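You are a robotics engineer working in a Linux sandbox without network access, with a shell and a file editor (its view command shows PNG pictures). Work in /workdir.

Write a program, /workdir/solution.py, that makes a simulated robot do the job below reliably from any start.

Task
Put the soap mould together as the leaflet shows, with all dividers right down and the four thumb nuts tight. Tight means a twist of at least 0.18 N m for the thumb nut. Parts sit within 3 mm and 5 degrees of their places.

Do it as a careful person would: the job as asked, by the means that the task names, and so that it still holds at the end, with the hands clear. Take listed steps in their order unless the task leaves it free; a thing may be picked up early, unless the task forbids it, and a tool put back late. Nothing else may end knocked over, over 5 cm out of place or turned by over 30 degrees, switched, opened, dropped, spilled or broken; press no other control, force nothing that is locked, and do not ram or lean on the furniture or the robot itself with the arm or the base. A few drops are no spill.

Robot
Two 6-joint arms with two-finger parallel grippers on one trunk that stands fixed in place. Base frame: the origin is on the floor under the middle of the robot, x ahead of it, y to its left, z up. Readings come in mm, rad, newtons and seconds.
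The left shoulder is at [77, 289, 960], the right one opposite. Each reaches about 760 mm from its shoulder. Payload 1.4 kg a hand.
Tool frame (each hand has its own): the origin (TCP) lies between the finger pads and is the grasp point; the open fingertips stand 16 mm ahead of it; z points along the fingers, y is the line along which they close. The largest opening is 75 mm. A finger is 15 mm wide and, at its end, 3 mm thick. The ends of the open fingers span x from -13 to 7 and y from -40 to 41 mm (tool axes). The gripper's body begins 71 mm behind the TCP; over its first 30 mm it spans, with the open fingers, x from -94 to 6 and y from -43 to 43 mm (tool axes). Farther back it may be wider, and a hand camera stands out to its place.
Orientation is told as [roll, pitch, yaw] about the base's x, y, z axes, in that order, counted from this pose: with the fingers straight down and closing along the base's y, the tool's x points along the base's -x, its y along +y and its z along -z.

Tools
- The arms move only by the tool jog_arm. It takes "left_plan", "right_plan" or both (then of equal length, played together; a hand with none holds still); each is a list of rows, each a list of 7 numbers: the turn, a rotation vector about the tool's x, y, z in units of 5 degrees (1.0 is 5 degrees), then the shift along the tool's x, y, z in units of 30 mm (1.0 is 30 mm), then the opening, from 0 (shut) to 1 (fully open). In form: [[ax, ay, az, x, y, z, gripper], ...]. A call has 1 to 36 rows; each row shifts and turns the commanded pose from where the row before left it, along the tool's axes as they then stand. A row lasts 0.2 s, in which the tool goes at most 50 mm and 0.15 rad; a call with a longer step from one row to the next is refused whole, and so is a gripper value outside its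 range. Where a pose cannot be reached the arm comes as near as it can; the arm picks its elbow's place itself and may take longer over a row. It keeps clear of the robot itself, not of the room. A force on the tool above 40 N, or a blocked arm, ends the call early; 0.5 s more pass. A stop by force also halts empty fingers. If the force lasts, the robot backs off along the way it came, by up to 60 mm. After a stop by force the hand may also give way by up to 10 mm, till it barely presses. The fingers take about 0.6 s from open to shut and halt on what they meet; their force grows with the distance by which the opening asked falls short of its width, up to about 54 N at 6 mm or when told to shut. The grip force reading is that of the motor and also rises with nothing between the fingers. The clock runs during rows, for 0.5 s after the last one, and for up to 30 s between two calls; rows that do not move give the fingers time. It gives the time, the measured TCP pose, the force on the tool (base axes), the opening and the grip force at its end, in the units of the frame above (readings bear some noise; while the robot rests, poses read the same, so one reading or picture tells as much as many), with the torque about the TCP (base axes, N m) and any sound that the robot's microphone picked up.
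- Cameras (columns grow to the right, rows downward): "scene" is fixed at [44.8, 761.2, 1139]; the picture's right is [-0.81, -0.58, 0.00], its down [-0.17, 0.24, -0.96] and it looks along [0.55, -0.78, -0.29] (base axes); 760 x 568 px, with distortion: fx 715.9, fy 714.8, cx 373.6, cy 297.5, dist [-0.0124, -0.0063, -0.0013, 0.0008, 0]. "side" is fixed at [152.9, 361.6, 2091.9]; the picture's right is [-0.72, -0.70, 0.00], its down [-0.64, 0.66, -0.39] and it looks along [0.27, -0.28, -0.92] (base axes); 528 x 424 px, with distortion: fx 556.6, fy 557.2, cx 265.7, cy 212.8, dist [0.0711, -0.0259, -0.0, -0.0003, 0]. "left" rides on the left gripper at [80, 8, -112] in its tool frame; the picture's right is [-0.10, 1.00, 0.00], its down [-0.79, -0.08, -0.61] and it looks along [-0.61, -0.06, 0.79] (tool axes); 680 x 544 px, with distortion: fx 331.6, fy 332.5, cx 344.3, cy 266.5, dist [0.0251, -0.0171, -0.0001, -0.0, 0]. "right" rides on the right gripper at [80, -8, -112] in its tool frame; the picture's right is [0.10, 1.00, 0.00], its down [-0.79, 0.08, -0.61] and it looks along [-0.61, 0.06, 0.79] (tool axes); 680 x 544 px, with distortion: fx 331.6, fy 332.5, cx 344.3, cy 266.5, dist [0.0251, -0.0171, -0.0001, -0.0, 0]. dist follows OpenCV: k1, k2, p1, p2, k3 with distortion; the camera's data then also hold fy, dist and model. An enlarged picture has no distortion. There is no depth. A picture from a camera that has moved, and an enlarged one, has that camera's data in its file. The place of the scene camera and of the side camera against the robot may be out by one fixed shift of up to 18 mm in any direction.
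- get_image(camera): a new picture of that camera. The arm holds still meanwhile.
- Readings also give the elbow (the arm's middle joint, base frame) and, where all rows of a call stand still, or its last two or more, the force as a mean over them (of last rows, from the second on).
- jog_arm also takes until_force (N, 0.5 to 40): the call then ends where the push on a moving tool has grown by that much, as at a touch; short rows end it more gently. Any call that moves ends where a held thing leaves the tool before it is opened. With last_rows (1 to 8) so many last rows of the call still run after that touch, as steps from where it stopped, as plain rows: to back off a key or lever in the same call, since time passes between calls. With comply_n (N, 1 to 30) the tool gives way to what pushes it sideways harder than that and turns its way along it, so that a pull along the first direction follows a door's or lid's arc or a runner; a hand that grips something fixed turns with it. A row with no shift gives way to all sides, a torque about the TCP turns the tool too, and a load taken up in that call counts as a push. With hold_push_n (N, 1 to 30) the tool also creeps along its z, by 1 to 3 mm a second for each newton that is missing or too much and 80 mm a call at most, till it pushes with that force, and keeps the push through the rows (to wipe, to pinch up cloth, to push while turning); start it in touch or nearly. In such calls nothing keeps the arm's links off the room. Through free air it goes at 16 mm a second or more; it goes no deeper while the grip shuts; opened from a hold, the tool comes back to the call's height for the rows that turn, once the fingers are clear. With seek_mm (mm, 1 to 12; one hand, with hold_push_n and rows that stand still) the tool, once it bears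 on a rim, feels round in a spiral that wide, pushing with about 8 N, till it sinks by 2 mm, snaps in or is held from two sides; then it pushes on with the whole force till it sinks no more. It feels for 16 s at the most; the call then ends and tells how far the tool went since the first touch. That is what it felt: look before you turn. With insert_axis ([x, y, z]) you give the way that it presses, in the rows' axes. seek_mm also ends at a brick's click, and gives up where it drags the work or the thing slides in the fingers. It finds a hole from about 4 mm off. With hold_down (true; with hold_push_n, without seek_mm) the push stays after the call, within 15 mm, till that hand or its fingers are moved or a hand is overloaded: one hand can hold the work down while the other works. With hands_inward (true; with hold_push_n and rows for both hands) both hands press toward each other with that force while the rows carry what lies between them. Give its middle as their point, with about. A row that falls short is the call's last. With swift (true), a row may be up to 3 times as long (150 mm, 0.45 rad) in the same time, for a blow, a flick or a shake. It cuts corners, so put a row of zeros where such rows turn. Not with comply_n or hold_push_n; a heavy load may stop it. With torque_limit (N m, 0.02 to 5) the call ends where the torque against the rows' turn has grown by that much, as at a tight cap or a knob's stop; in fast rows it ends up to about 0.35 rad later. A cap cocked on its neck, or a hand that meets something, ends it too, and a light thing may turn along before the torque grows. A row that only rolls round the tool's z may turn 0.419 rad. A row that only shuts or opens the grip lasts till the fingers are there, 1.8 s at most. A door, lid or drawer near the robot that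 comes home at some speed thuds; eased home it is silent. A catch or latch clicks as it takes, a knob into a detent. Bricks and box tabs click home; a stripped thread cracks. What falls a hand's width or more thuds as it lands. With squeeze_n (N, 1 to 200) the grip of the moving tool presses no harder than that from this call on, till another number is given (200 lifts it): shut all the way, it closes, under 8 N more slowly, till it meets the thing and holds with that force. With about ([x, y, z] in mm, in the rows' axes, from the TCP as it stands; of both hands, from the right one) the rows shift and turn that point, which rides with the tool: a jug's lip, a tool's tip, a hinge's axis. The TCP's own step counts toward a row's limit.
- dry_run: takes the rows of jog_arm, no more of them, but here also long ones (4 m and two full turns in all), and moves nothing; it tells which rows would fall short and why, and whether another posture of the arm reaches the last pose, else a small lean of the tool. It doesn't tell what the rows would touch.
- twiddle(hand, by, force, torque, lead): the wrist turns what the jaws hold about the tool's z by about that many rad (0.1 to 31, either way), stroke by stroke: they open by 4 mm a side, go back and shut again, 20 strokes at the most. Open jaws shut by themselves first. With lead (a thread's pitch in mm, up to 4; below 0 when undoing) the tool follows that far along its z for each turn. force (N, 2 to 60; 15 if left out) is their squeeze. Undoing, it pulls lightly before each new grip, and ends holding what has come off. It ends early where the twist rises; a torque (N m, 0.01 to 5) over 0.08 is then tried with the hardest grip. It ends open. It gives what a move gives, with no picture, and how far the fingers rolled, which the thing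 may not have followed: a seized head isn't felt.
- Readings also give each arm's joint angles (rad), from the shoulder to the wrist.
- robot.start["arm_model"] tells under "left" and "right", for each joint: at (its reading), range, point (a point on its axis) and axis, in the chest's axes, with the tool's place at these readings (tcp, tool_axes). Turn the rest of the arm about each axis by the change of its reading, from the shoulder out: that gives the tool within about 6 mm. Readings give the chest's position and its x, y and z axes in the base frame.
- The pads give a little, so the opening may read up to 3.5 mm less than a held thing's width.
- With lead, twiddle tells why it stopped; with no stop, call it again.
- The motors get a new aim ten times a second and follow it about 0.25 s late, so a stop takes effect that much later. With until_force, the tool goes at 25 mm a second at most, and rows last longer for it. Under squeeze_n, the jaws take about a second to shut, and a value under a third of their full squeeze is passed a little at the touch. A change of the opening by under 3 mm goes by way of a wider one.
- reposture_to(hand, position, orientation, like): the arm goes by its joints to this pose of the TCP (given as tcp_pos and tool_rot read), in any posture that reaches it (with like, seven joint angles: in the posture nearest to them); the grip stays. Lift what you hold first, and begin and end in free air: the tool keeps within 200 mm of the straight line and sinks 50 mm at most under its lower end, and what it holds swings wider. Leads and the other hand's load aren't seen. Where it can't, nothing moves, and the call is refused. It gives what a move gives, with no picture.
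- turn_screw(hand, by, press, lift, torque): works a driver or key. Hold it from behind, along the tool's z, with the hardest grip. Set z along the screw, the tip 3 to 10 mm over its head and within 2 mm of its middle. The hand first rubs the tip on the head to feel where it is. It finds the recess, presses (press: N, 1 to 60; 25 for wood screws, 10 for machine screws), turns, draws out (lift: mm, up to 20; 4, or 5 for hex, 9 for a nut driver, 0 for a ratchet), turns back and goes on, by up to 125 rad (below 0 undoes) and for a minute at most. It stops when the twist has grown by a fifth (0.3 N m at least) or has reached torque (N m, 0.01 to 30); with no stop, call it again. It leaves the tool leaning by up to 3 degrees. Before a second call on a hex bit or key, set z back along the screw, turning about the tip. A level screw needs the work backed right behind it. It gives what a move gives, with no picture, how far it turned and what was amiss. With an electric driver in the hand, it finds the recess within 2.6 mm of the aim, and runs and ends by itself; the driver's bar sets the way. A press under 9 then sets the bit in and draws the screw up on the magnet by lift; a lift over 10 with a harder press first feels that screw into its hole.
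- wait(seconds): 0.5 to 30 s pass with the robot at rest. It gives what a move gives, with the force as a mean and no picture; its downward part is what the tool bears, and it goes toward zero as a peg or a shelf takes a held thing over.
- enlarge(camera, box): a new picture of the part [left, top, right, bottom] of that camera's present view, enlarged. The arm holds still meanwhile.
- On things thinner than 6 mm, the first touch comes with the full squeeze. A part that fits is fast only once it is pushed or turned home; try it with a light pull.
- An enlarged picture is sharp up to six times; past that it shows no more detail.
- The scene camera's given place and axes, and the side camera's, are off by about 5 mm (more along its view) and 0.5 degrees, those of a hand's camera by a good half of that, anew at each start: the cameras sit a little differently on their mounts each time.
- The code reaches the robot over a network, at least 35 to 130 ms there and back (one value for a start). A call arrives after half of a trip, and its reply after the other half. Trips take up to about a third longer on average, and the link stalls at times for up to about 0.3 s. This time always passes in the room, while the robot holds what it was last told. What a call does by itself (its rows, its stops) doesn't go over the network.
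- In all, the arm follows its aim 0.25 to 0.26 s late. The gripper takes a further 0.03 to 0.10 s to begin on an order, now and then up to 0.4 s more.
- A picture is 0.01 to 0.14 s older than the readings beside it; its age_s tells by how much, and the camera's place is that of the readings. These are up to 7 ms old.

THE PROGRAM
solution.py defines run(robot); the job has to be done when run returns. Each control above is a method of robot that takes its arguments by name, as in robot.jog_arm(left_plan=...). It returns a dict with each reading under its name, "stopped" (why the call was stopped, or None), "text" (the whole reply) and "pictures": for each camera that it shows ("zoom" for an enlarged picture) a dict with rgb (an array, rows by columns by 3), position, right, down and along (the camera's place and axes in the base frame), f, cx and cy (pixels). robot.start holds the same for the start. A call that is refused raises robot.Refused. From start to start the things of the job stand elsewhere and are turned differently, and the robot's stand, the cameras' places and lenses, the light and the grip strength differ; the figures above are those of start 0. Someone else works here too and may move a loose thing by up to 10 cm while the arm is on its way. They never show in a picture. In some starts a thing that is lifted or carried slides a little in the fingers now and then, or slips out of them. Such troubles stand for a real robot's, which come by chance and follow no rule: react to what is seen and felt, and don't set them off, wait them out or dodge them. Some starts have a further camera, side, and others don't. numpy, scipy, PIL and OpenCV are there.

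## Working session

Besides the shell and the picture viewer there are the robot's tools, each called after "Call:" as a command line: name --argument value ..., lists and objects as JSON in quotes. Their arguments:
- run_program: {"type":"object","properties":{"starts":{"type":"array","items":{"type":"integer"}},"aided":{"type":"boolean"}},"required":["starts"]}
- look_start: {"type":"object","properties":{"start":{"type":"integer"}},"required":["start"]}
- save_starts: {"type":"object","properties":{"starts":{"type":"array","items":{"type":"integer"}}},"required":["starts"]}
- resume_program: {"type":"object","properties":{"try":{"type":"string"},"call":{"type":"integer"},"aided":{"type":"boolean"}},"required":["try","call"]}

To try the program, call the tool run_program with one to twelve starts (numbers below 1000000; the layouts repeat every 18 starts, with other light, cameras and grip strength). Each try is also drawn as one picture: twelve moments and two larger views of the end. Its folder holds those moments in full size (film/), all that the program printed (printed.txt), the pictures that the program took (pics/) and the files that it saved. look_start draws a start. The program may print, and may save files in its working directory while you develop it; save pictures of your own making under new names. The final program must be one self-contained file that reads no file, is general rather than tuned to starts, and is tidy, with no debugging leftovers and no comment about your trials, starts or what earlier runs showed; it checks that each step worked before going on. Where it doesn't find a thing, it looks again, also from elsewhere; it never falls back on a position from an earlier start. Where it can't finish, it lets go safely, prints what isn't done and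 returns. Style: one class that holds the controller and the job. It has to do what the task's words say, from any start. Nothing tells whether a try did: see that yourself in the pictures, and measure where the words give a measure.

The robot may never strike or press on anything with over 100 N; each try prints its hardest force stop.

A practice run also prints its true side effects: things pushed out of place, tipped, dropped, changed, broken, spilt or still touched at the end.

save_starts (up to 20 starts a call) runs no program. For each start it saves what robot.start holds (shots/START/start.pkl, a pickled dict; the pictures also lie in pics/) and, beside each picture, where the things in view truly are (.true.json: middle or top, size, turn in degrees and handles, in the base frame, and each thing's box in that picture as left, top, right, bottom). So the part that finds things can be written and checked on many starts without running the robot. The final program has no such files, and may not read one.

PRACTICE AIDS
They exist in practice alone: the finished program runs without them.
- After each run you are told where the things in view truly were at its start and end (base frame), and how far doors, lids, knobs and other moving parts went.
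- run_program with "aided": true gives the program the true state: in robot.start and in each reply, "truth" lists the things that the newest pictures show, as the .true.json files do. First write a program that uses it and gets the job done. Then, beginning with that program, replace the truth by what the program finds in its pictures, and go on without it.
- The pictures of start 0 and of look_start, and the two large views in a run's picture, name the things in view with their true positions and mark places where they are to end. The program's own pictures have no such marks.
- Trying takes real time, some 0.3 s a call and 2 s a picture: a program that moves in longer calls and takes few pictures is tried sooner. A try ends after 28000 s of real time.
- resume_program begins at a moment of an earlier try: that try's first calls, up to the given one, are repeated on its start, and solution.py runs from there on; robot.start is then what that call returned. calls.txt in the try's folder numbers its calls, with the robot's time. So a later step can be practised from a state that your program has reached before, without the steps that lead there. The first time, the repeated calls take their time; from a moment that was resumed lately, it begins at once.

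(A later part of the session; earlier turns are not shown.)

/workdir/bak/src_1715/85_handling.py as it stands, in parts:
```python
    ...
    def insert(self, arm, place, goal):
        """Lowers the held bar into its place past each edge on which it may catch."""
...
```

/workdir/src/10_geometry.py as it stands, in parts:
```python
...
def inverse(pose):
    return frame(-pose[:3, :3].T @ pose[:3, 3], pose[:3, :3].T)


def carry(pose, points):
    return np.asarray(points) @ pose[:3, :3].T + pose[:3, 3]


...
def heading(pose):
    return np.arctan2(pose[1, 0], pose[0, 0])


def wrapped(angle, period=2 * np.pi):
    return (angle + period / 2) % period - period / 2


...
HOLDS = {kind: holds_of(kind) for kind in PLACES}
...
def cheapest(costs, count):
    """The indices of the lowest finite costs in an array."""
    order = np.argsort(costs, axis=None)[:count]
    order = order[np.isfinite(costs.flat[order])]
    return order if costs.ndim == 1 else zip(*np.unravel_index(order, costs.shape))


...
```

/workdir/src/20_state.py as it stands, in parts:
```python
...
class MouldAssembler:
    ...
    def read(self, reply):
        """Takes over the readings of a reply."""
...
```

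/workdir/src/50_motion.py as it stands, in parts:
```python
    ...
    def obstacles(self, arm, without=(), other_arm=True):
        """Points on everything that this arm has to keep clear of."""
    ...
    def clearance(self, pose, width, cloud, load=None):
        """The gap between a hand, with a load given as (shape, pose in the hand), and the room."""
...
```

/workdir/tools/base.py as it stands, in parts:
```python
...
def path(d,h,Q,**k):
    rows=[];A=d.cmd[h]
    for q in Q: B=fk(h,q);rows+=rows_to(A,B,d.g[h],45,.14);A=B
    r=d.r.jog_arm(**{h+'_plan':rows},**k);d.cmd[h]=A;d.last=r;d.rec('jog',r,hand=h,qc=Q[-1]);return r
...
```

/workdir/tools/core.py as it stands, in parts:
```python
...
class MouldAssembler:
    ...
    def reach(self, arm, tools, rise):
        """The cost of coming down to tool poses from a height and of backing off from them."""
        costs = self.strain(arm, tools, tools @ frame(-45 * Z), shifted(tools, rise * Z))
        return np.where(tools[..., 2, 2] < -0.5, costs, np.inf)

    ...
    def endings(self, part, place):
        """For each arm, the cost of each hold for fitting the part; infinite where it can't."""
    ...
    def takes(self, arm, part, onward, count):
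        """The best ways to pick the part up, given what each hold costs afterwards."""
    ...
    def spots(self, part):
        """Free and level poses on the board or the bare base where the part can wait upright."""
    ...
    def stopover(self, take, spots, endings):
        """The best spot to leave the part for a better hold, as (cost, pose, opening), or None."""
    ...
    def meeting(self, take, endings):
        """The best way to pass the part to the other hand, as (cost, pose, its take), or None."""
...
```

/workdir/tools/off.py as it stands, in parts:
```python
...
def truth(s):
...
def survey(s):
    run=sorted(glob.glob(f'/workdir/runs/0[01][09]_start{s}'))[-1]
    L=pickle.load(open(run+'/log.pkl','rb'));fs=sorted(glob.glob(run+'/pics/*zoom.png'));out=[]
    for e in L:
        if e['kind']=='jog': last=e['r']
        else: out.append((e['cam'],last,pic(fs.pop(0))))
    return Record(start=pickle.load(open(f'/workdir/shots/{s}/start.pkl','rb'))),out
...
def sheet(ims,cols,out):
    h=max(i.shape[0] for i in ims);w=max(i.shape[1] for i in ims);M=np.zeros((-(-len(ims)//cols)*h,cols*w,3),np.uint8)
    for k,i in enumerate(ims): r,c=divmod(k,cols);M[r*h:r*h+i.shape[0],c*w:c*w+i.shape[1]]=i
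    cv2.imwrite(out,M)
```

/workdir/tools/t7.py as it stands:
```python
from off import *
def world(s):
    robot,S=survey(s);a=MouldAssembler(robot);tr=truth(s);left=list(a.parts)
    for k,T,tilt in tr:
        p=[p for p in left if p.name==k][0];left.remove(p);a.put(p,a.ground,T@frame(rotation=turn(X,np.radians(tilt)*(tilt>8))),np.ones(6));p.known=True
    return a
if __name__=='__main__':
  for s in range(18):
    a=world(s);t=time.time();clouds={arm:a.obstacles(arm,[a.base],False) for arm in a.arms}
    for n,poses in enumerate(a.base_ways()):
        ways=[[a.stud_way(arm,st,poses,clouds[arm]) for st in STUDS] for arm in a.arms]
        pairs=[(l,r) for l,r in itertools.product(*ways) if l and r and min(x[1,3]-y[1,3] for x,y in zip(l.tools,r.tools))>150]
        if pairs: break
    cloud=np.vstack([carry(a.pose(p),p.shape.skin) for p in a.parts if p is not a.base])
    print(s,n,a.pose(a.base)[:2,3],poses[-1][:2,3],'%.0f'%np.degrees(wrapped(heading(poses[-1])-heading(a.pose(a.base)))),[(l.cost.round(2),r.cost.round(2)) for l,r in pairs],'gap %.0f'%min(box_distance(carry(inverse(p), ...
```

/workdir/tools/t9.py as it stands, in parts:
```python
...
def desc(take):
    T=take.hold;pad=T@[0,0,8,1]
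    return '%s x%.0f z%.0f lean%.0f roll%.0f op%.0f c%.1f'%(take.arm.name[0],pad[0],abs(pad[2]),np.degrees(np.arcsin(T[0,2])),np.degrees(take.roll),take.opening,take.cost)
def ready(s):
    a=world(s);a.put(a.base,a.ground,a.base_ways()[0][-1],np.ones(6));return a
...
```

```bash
        """Lays the held part on a free spot, or where it came from, and lets go."""
        part, cloud = arm.holding, self.obstacles(arm, other_arm=False)
        self.park(self.other(arm))
        spots, hold = self.spots(part), inverse(part.T)
        if arm.take.origin is not None:
            spots = np.vstack([spots, arm.take.origin[None]])
        for index in cheapest(self.reach(arm, spots @ hold, 30), 60):
            opening = self.opening_for(spots[index] @ hold, arm.width, cloud)
            if opening:
                return self.set_down(arm, spots[index], opening)
        raise Setback('there is no room for the %s' % part.name)

    def next_place(self):
        """The kind of part that the leaflet asks for next and its place, or None."""
        for kind, places in PLACES.items():
            free = [place for place in places if not any(part.done and part.place is place for part in self.kit)]
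            if free:
                return kind, min(free, key=lambda place: carry(self.pose(self.base), place[:3, 3]) @ [-0.1, 1, 0])
        return None

    def search(self, kind):
        """Looks again, each time from other outlooks, for whatever is missing or in doubt."""
        for part in self.kit:
            if part.doubted and not part.done:
                part.known = part.doubted = False
        self.survey(SEARCHES[self.searches % len(SEARCHES)], kind == 'nut')
        self.searches += 1
        self.show()

    def advance(self):
        """Does the next thing that the job asks for; tells whether there was one."""
        if self.next_place() is None:
            return False
        kind, place = self.next_place()
        parts = [part for part in self.kit if part.name == kind and part.known and not part.done]
        missing = [part for part in self.kit if not part.done and (part.doubted or not part.known)
                   and (part.name != 'nut' or kind == 'nut')]
        holder = next((arm for arm in self.arms if arm.holding), None)
        started = [part for part in parts if kind == 'nut' and part.place is not None]
        if holder and self.base.known and holder.holding.name == kind:
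            self.deliver(holder, place)
        elif holder:
            self.put_back(holder)
        elif not (self.base.known and self.board.known and parts) or missing and self.searches < 1 + (kind == 'end'):
            if self.searches > 5:
                raise Setback('the %s cannot be found' % (kind if self.board.known else 'base'))
            self.search(kind)
        elif self.base_astray():
            self.draw_base()
        elif started:
            self.screw(self.return_to_nut(started[0]), started[0])
        else:
            take = self.plan(parts, place)
            if take is None:
                for part in parts:
                    part.doubted, self.searches = True, 0
                raise Setback('the %s cannot be reached' % kind)
            self.note('plan', kind, take.arm, take.direct, round(take.cost, 1), take.roll, (take.hold @ [0, 0, 8, 1])[:3], np.arcsin(take.hold[0, 2]))
            self.pick(take)
            self.searches = 0
        return True

    def recover(self):
        """Gets the hands free of the work after a setback, and notes what they have lost."""
        self.drop_views()
        for arm in self.arms:
            part = arm.holding
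            if part and abs(arm.width - arm.take.width) > 3:
                self.restart(part, self.pose(part))
                part.known, part.place, arm.holding = False, None, None
            if not arm.holding and arm.opening == 0 and arm.width > 2:
                self.grip(arm, min(arm.width + 12, OPENING))
            if arm.T[2, 3] < BOARD + 120:
                self.rise(arm, min(60, BOARD + 130 - arm.T[2, 3]))

    def run(self):
        setbacks = 0
        while setbacks < 25:
            try:
                if not self.advance():
                    break
                self.save('step')
            except (Setback, self.robot.Refused) as setback:
                print('Setback:', setback)
                self.note('SETBACK', setback)
                setbacks += 1
                with contextlib.suppress(Setback, self.robot.Refused):
                    self.recover()
                self.save('setback')
        self.finish()

    def finish(self):
        """Lets go of everything, takes the hands away and tells what isn't done."""
        for arm in self.arms:
            with contextlib.suppress(Setback, self.robot.Refused):
                if arm.holding:
                    self.put_back(arm)
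        with contextlib.suppress(Setback, self.robot.Refused):
            self.recover()
            self.park(*self.arms)
        undone = [part.name for part in self.kit if not part.done]
        print('Not in place: ' + ', '.join(undone) if undone else 'The mould is assembled and its nuts are tight.')


def run(robot):
    MouldAssembler(robot).run()
EOF
python3 - <<'EOF'
def sub(p,a,b,n=1):
    s=open(p).read()
    assert s.count(a)>=1,(p,a)
    open(p,'w').write(s.replace(a,b) if n==0 else s.replace(a,b,n))
g='/workdir/src/10_geometry.py'
sub(g,"import itertools\n","import contextlib\nimport itertools\n")
sub(g,"MEETINGS =","SEARCHES = [(0, 1, 2, 3), (4, 5, 2, 0)]\nMEETINGS =")
b='/workdir/src/70_base.py'
sub(b,"    def base_ways(self):",'''    def base_astray(self):
        """Whether the bare base stands too far off, or too askew, for both arms to work on it."""
        aside, back, _ = self.relative(self.base, self.board)[:3, 3]
        askew = wrapped(heading(self.relative(self.base, self.board)), np.pi)
        return not any(part.done for part in self.kit) and self.drawings < 3 and (
            abs(aside) > 45 or abs(back + self.setback_of_base()) > 15 or abs(askew) > 0.12)

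    def setback_of_base(self):
        return np.clip(self.pose(self.board)[0, 3] - 400, 20, 75)

    def base_ways(self):''')
sub(b,"        back = np.clip(board[0, 3] - 400, 20, 75)\n","")
sub(b,"frame((aside, -back, PLATE)","frame((aside, -self.base_inset(), PLATE)")
sub(b,"setback_of_base","base_inset",0)
sub(b,'''    def base_inset(self):
''','''    def base_inset(self):
        """How far from the board's middle toward the robot the base should stand."""
''')
sub(b,'''        clouds = {arm: self.obstacles(arm, [self.base], False)''','''        self.drawings += 1
        clouds = {arm: self.obstacles(arm, [self.base], False)''')
sub('/workdir/src/20_state.py',"self.intended, self.searches = None, 0","self.searches = self.drawings = 0")
c='/workdir/dev/common.py'
sub(c,"arm,v=a;cv2","arm,v,how=a;cv2")
sub(c,"p is self.base)))","p is self.base)),*(['SHAKEN']+[x.name for x in how[0]] if how[0] else []),*(['SLID',how[2]] if how[1] else []))")
sub(c,"        if hasattr(a,'intended')","        for p in a.parts: vars(p).setdefault('doubted',False)\n        vars(a).setdefault('searches',0);vars(a).setdefault('drawings',0)\n        if 0")
EOF
cat > dev/full.py <<'EOF'
def run(robot):
    a=Dev(Tap(robot))
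    try: a.run()
    except Exception:
        L(traceback.format_exc());print(traceback.format_exc()[-900:])
    a.show();print('calls',a.robot.n)
EOF
python3 build.py dev/full.py && sed -i 's/def note(s,w,\*a):/def note(s,w,*a):\n        if w=="look" and a[2][0]: s.log.append("shaken")/' tools/t13.py && export OMP_NUM_THREADS=1 && (python3 tools/t13.py 10 15 > v/o1.txt 2>&1 & python3 tools/t9.py 4 12 14 > v/o2.txt 2>&1; wait; cat v/o1.txt v/o2.txt | cut -c1-200)
```

```text
    trials nut 0.8883168 [ 422.5 -245. ] [0.89 0.77]
    found nut 0.89
    trials nut 0.84262645 [ 380. -265.] [0.88 0.72]
    found nut 0.88
    trials nut 0.82838833 [ 410.  -187.5] [0.77 0.46]
    found nut 0.77
    trials nut 0.7438188 [ 380.  -117.5] [0.74 0.34]
    found nut 0.74
10 23s l0.97/417 r0.98/337 l0.93/132 shaken r0.31/14 l0.94/229 r0.92/29 []
    trials nut 0.89913946 [ 502.5 -125. ] [0.89 0.79]
    found nut 0.89
    trials nut 0.89312696 [ 520. -185.] [0.92 0.81]
    found nut 0.92
    trials nut 0.8825886 [ 502.5 -247.5] [0.91 0.83]
    found nut 0.91
    trials nut 0.6013128 [550. 280.] [0.24 0.41]
    trials nut 0.38819414 [ 505.  -382.5] [0.24 0.41 0.38 0.36]
    trials nut 0.3862362 [580.  492.5] [0.24 0.41 0.38 0.36 0.31 0.34]
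    trials nut 0.35732484 [650.  227.5] [0.24 0.41 0.38 0.36 0.31 0.34 0.35 0.35]
15 27s l0.97/308 r0.81/409 l0.97/291 r0.88/120 l0.95/250 shaken r0.80/48 ['nut d=119.9 tilt 2/90 ']
== layout 4 [419.66 -10.31]
   end [ 422. -131.] r x0 z7 lean24 roll0 op40 c0.6 0.4s
   end [418. 111.] r x-18 z7 lean-36 roll18 op44 c2.6 0.8s
   side [359. -11.] l x0 z7 lean0 roll0 op30 c0.0 0.8s
   side [480.  -9.] NONE 2.7s
   long divider [420. -10.] l x0 z15 lean12 roll0 op23 c0.3 0.7s
   short divider [420. -48.] r x26 z15 lean-12 roll0 op23 c0.8 0.5s
   short divider [419.  27.] l x26 z15 lean12 roll0 op23 c0.8 0.5s
   nut [ 504. -130.] r x-1 z5 lean14 roll0 op43 c0.8 0.3s
   nut [500. 112.] l x4 z6 lean-45 roll0 op43 c2.0 0.2s
   nut [336. 109.] r x-0 z5 lean11 roll0 op43 c0.8 0.3s
   nut [ 340. -133.] r x-1 z5 lean14 roll0 op43 c0.8 0.3s
== layout 12 [400. -12.]
   end [ 400. -133.] r x0 z7 lean0 roll0 op40 c0.0 0.3s
   end [400. 109.] r x0 z7 lean-24 roll6 op41 c1.4 0.4s
   side [340. -12.] l x0 z7 lean0 roll0 op30 c0.0 0.5s
   side [460. -12.] l x-18 z7 lean36 roll-6 op31 c4.5 | @[396. 278. 766.] | l x18 z7 lean-12 roll0 op30 c0.7 2.1s
   long divider [400. -12.] l x0 z15 lean12 roll0 op23 c0.3 0.7s
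   short divider [400. -50.] r x-34 z15 lean0 roll0 op23 c0.7 0.5s
   short divider [400.  26.] l x-34 z15 lean0 roll0 op23 c0.8 0.5s
   nut [ 482. -133.] r x-1 z5 lean14 roll0 op43 c0.8 0.3s
   nut [482. 109.] r x-3 z6 lean42 roll0 op43 c2.4 1.7s
   nut [318. 109.] r x0 z5 lean-3 roll0 op43 c0.8 0.2s
Traceback (most recent call last):
  File "/workdir/tools/t9.py", line 20, in <module>
    st=a.stopover(take,a.spots(p),a.endings(p,place));a.put(p,a.ground,st[1],np.ones(6));out.append('@%s'%st[1][:3,3].round())
                                                                       ~~^^^
TypeError: 'NoneType' object is not subscriptable
```

```bash
cd /workdir && python3 - <<'EOF'
s=open('tools/t9.py').read()
s=s.replace("st=a.stopover(take,a.spots(p),a.endings(p,place));a.put","""st=a.stopover(take,a.spots(p),a.endings(p,place))
                if st is None:
                    c,pose,t2=a.meeting(take,a.endings(p,place));t2.roll=0;t2.cost=c;out.append('HAND %s %s'%(pose[:3,3].round(),desc(t2)))
                    if t2.direct: break
                    take=t2;st=a.stopover(take,a.spots(p),a.endings(p,place))
                a.put""")
open('tools/t9.py','w').write(s)
EOF
cat > tools/t15.py <<'EOF'
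from t9 import *
for s,kind in ((4,'side'),(12,'nut'),(15,'nut'),(14,'nut')):
    a=ready(s);p=min([p for p in a.kit if p.name==kind],key=lambda p:abs(a.pose(p)[2,2]));H=HOLDS[kind]
    print(s,a.pose(p).round(2)[:3])
    for q in a.kit:
        if kind=='nut' and q.name!='nut': q.known=False
    for arm in a.arms:
        tools=a.pose(p)@H.rolled;c=a.reach(arm,tools,36);print(arm.name,np.isfinite(c).sum(),[desc(t) for t in a.takes(arm,p,H.costs/2,6)])
        cloud=a.obstacles(arm,[p],False)
        for i,r in list(cheapest(c+4*abs(H.rolls)+H.costs[:,None]/2,5)):
            print('   ',(H.tools[i]@[0,0,8,1])[:3],H.rolls[r],c[i,r],a.clearance(tools[i,r],H.widths[i]+8,cloud))
EOF
python3 tools/t15.py
```

```text
4 [[  0.31   0.05   0.95 672.  ]
 [  0.95  -0.02  -0.31 319.  ]
 [  0.     1.    -0.05 750.  ]]
left 1035 []
    [ 0. -0. -7.] 0.5235987755982988 0.0 -8.985692586011723
    [ 0. -0. -7.] 0.5235987755982988 0.0 -5.611531860202149
    [ 0. -0. -7.] 0.5235987755982988 0.0 -9.106246688168596
    [ 0. -0. -7.] 0.5235987755982988 0.0 -7.6222875281487745
    [-18.  -0.  -7.] 0.5235987755982988 0.0 -9.674052441973558
right 0 []
12 [[   1.     -0.      0.02  509.  ]
 [   0.02    0.     -1.   -474.  ]
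 [   0.      1.      0.    752.  ]]
left 0 []
right 34 ['r x-1 z1 lean7 roll0 op43 c1.3', 'r x1 z1 lean-7 roll0 op43 c1.3', 'r x-1 z3 lean10 roll0 op43 c1.3', 'r x-1 z0 lean9 roll0 op43 c1.5', 'r x1 z0 lean-9 roll0 op43 c1.5', 'r x1 z0 lean-9 roll0 op43 c1.5']
    [-2.17  3.75  5.  ] 0.0 0.0 -87.37319950462995
    [-3.32  2.78  5.  ] 0.0 0.0 -88.12033947862733
    [-0.84  4.76  3.79] 0.0 0.0 -31.078084068642625
    [-2.41  4.18  3.79] 0.0 0.0 -32.34072386491073
    [-3.7   3.1   3.79] 0.0 0.0 -33.29944267242581
15 [[   1.      0.     -0.09  521.  ]
 [  -0.09    0.     -1.   -362.  ]
 [   0.      1.      0.    752.  ]]
left 0 []
right 38 ['r x-1 z3 lean10 roll0 op43 c1.3', 'r x-1 z0 lean9 roll0 op43 c1.5', 'r x-1 z1 lean10 roll0 op43 c1.6', 'r x-1 z1 lean10 roll0 op43 c1.8', 'r x-1 z3 lean10 roll0 op43 c1.8', 'r x1 z1 lean-10 roll0 op43 c2.9']
    [-1.77  3.06  6.04] 0.0 0.0 -118.8815144656071
    [-0.61  3.48  6.04] 0.0 0.1906458178207321 -122.89339244633902
    [-0.75  4.26  5.  ] 0.0 0.0 -80.41338310291167
    [-2.17  3.75  5.  ] 0.0 0.0 -74.74142846540803
    [-3.32  2.78  5.  ] 0.0 0.0 -69.76506569298999
14 [[   0.93    0.27   -0.24  453.  ]
 [  -0.36    0.69   -0.62 -347.  ]
 [   0.      0.67    0.74  751.  ]]
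left 0 []
right 70 ['r x-1 z6 lean14 roll0 op37 c0.3', 'r x-2 z6 lean21 roll0 op43 c0.5', 'r x-1 z6 lean7 roll0 op43 c0.5', 'r x-2 z5 lean26 roll0 op37 c0.8', 'r x1 z6 lean-7 roll0 op43 c1.0', 'r x-1 z6 lean7 roll0 op43 c1.0']
    [-0.58  0.21  4.8 ] 0.0 0.0 -62.22261826716135
    [-0.58 -0.21  4.8 ] 0.0 0.0 -65.37678371180255
    [-0.47 -0.4   4.8 ] 0.0 0.0 -62.56704299533226
    [-0.31  0.53  4.8 ] 0.0 0.0 -48.48742811159127
    [-0.11  0.61  4.8 ] 0.0 0.0 -54.41520665712096
```

```bash
cd /workdir && python3 - <<'EOF'
import sys;sys.path.insert(0,'tools')
from off import *
for s in (4,):
    for k,T,t in truth(s): print(k,T[:3,3],np.degrees(heading(T)).round(),t)
robot,S=survey(4)
sheet([S[n][2]['rgb'][:,:,::-1] for n in (3,5)]+[cv2.imread('shots/4/pics/000_scene.png')],2,'v/a.jpg')
print()
for s in range(18):
    tr=truth(s);B=tr[0][1]
    print(s,B[:2,3],[(k[0],*carry(inverse(B),T[:3,3])[:2].round().astype(int).tolist(),int(np.degrees(wrapped(heading(T)-heading(B),np.pi))),t) for k,T,t in tr if k in('side','end') and (abs(carry(inverse(B),T[:3,3])[0]+295)>3)])
EOF
```

```text
board [495. -29. 746.] -89.0 0
base [525.  -29.  761.5] -89.0 0
long divider [472. 266. 774.] -89.0 0
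end [ 616. -288.  766.] 0.0 0
end [ 630. -426.  766.] -119.0 0
side [532. 266. 766.] 91.0 0
side [672. 319. 750.] 72.0 93
short divider [393. 210. 774.] -89.0 0
short divider [ 397. -270.  774.] -89.0 0
nut [ 420. -390.  755.] -120.0 0
nut [ 441. -203.  755.] 165.0 0
nut [ 448. -278.  755.] -127.0 0
nut [ 508. -405.  755.] 47.0 0

0 [554.  26.] [('e', 265, 26, 11, 0), ('e', 315, 162, -47, 4)]
1 [506.  78.] [('e', 465, -87, -23, 3), ('e', 274, 188, 70, 3), ('s', -348, 174, -31, 4)]
2 [506. -22.] [('e', 280, 43, 3, 0), ('e', 283, 167, -57, 3), ('s', -247, 197, -81, 2)]
3 [547.  39.] [('e', 294, 41, 0, 0), ('e', 367, 137, 18, 0), ('s', -369, -72, 1, 0), ('s', -271, 176, -86, 2)]
4 [495. -29.] [('e', 261, 116, 89, 0), ('e', 399, 128, -30, 0), ('s', -345, 183, -18, 93)]
5 [506.  28.] [('e', 351, 65, -3, 0), ('e', 385, 124, -6, 0)]
6 [455.  70.] [('e', 294, 41, 0, 0), ('e', 327, 182, -40, 3), ('s', -357, 157, 27, 5)]
7 [501. -61.] [('e', 296, 39, 0, 0), ('e', 332, 101, -11, 0), ('s', -369, 124, -13, 0)]
8 [506.  78.] [('e', 486, 24, 68, 0), ('e', 312, 25, 4, 0), ('s', -333, 209, -49, 2)]
9 [463.  77.] [('e', 295, 41, 0, 0), ('e', 273, 189, 65, 3), ('s', -214, -161, 6, 0), ('s', -310, 124, 68, 0)]
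10 [449.  79.] [('e', 453, -21, 84, 20), ('e', 310, 100, -52, 0)]
11 [510.  -4.] [('e', 358, 48, 7, 0), ('e', 341, 154, 24, 6), ('s', -299, -56, 4, 0), ('s', -329, 166, -26, 4)]
12 [456. -22.] [('e', 437, -105, -34, 4), ('e', 359, 137, -10, 0), ('s', -353, 229, -49, 2)]
13 [554.   5.] [('e', 225, -135, -5, 0), ('e', 351, 144, 35, 6), ('s', -301, -45, 0, 0)]
14 [457.  91.] [('e', 295, 41, 0, 0), ('e', 329, 182, 39, 3)]
15 [544.  86.] [('e', 447, -68, 0, 3), ('e', 394, 85, 3, 0), ('s', -352, 164, 1, 0)]
16 [456.  78.] [('e', 471, 21, 60, 4), ('e', 268, 181, 70, 3), ('s', -330, 194, 44, 3)]
17 [506.  78.] [('e', 295, 40, 0, 0), ('e', 388, 120, 9, 0), ('s', -244, -156, 0, 0), ('s', -355, 141, -49, 4)]
```

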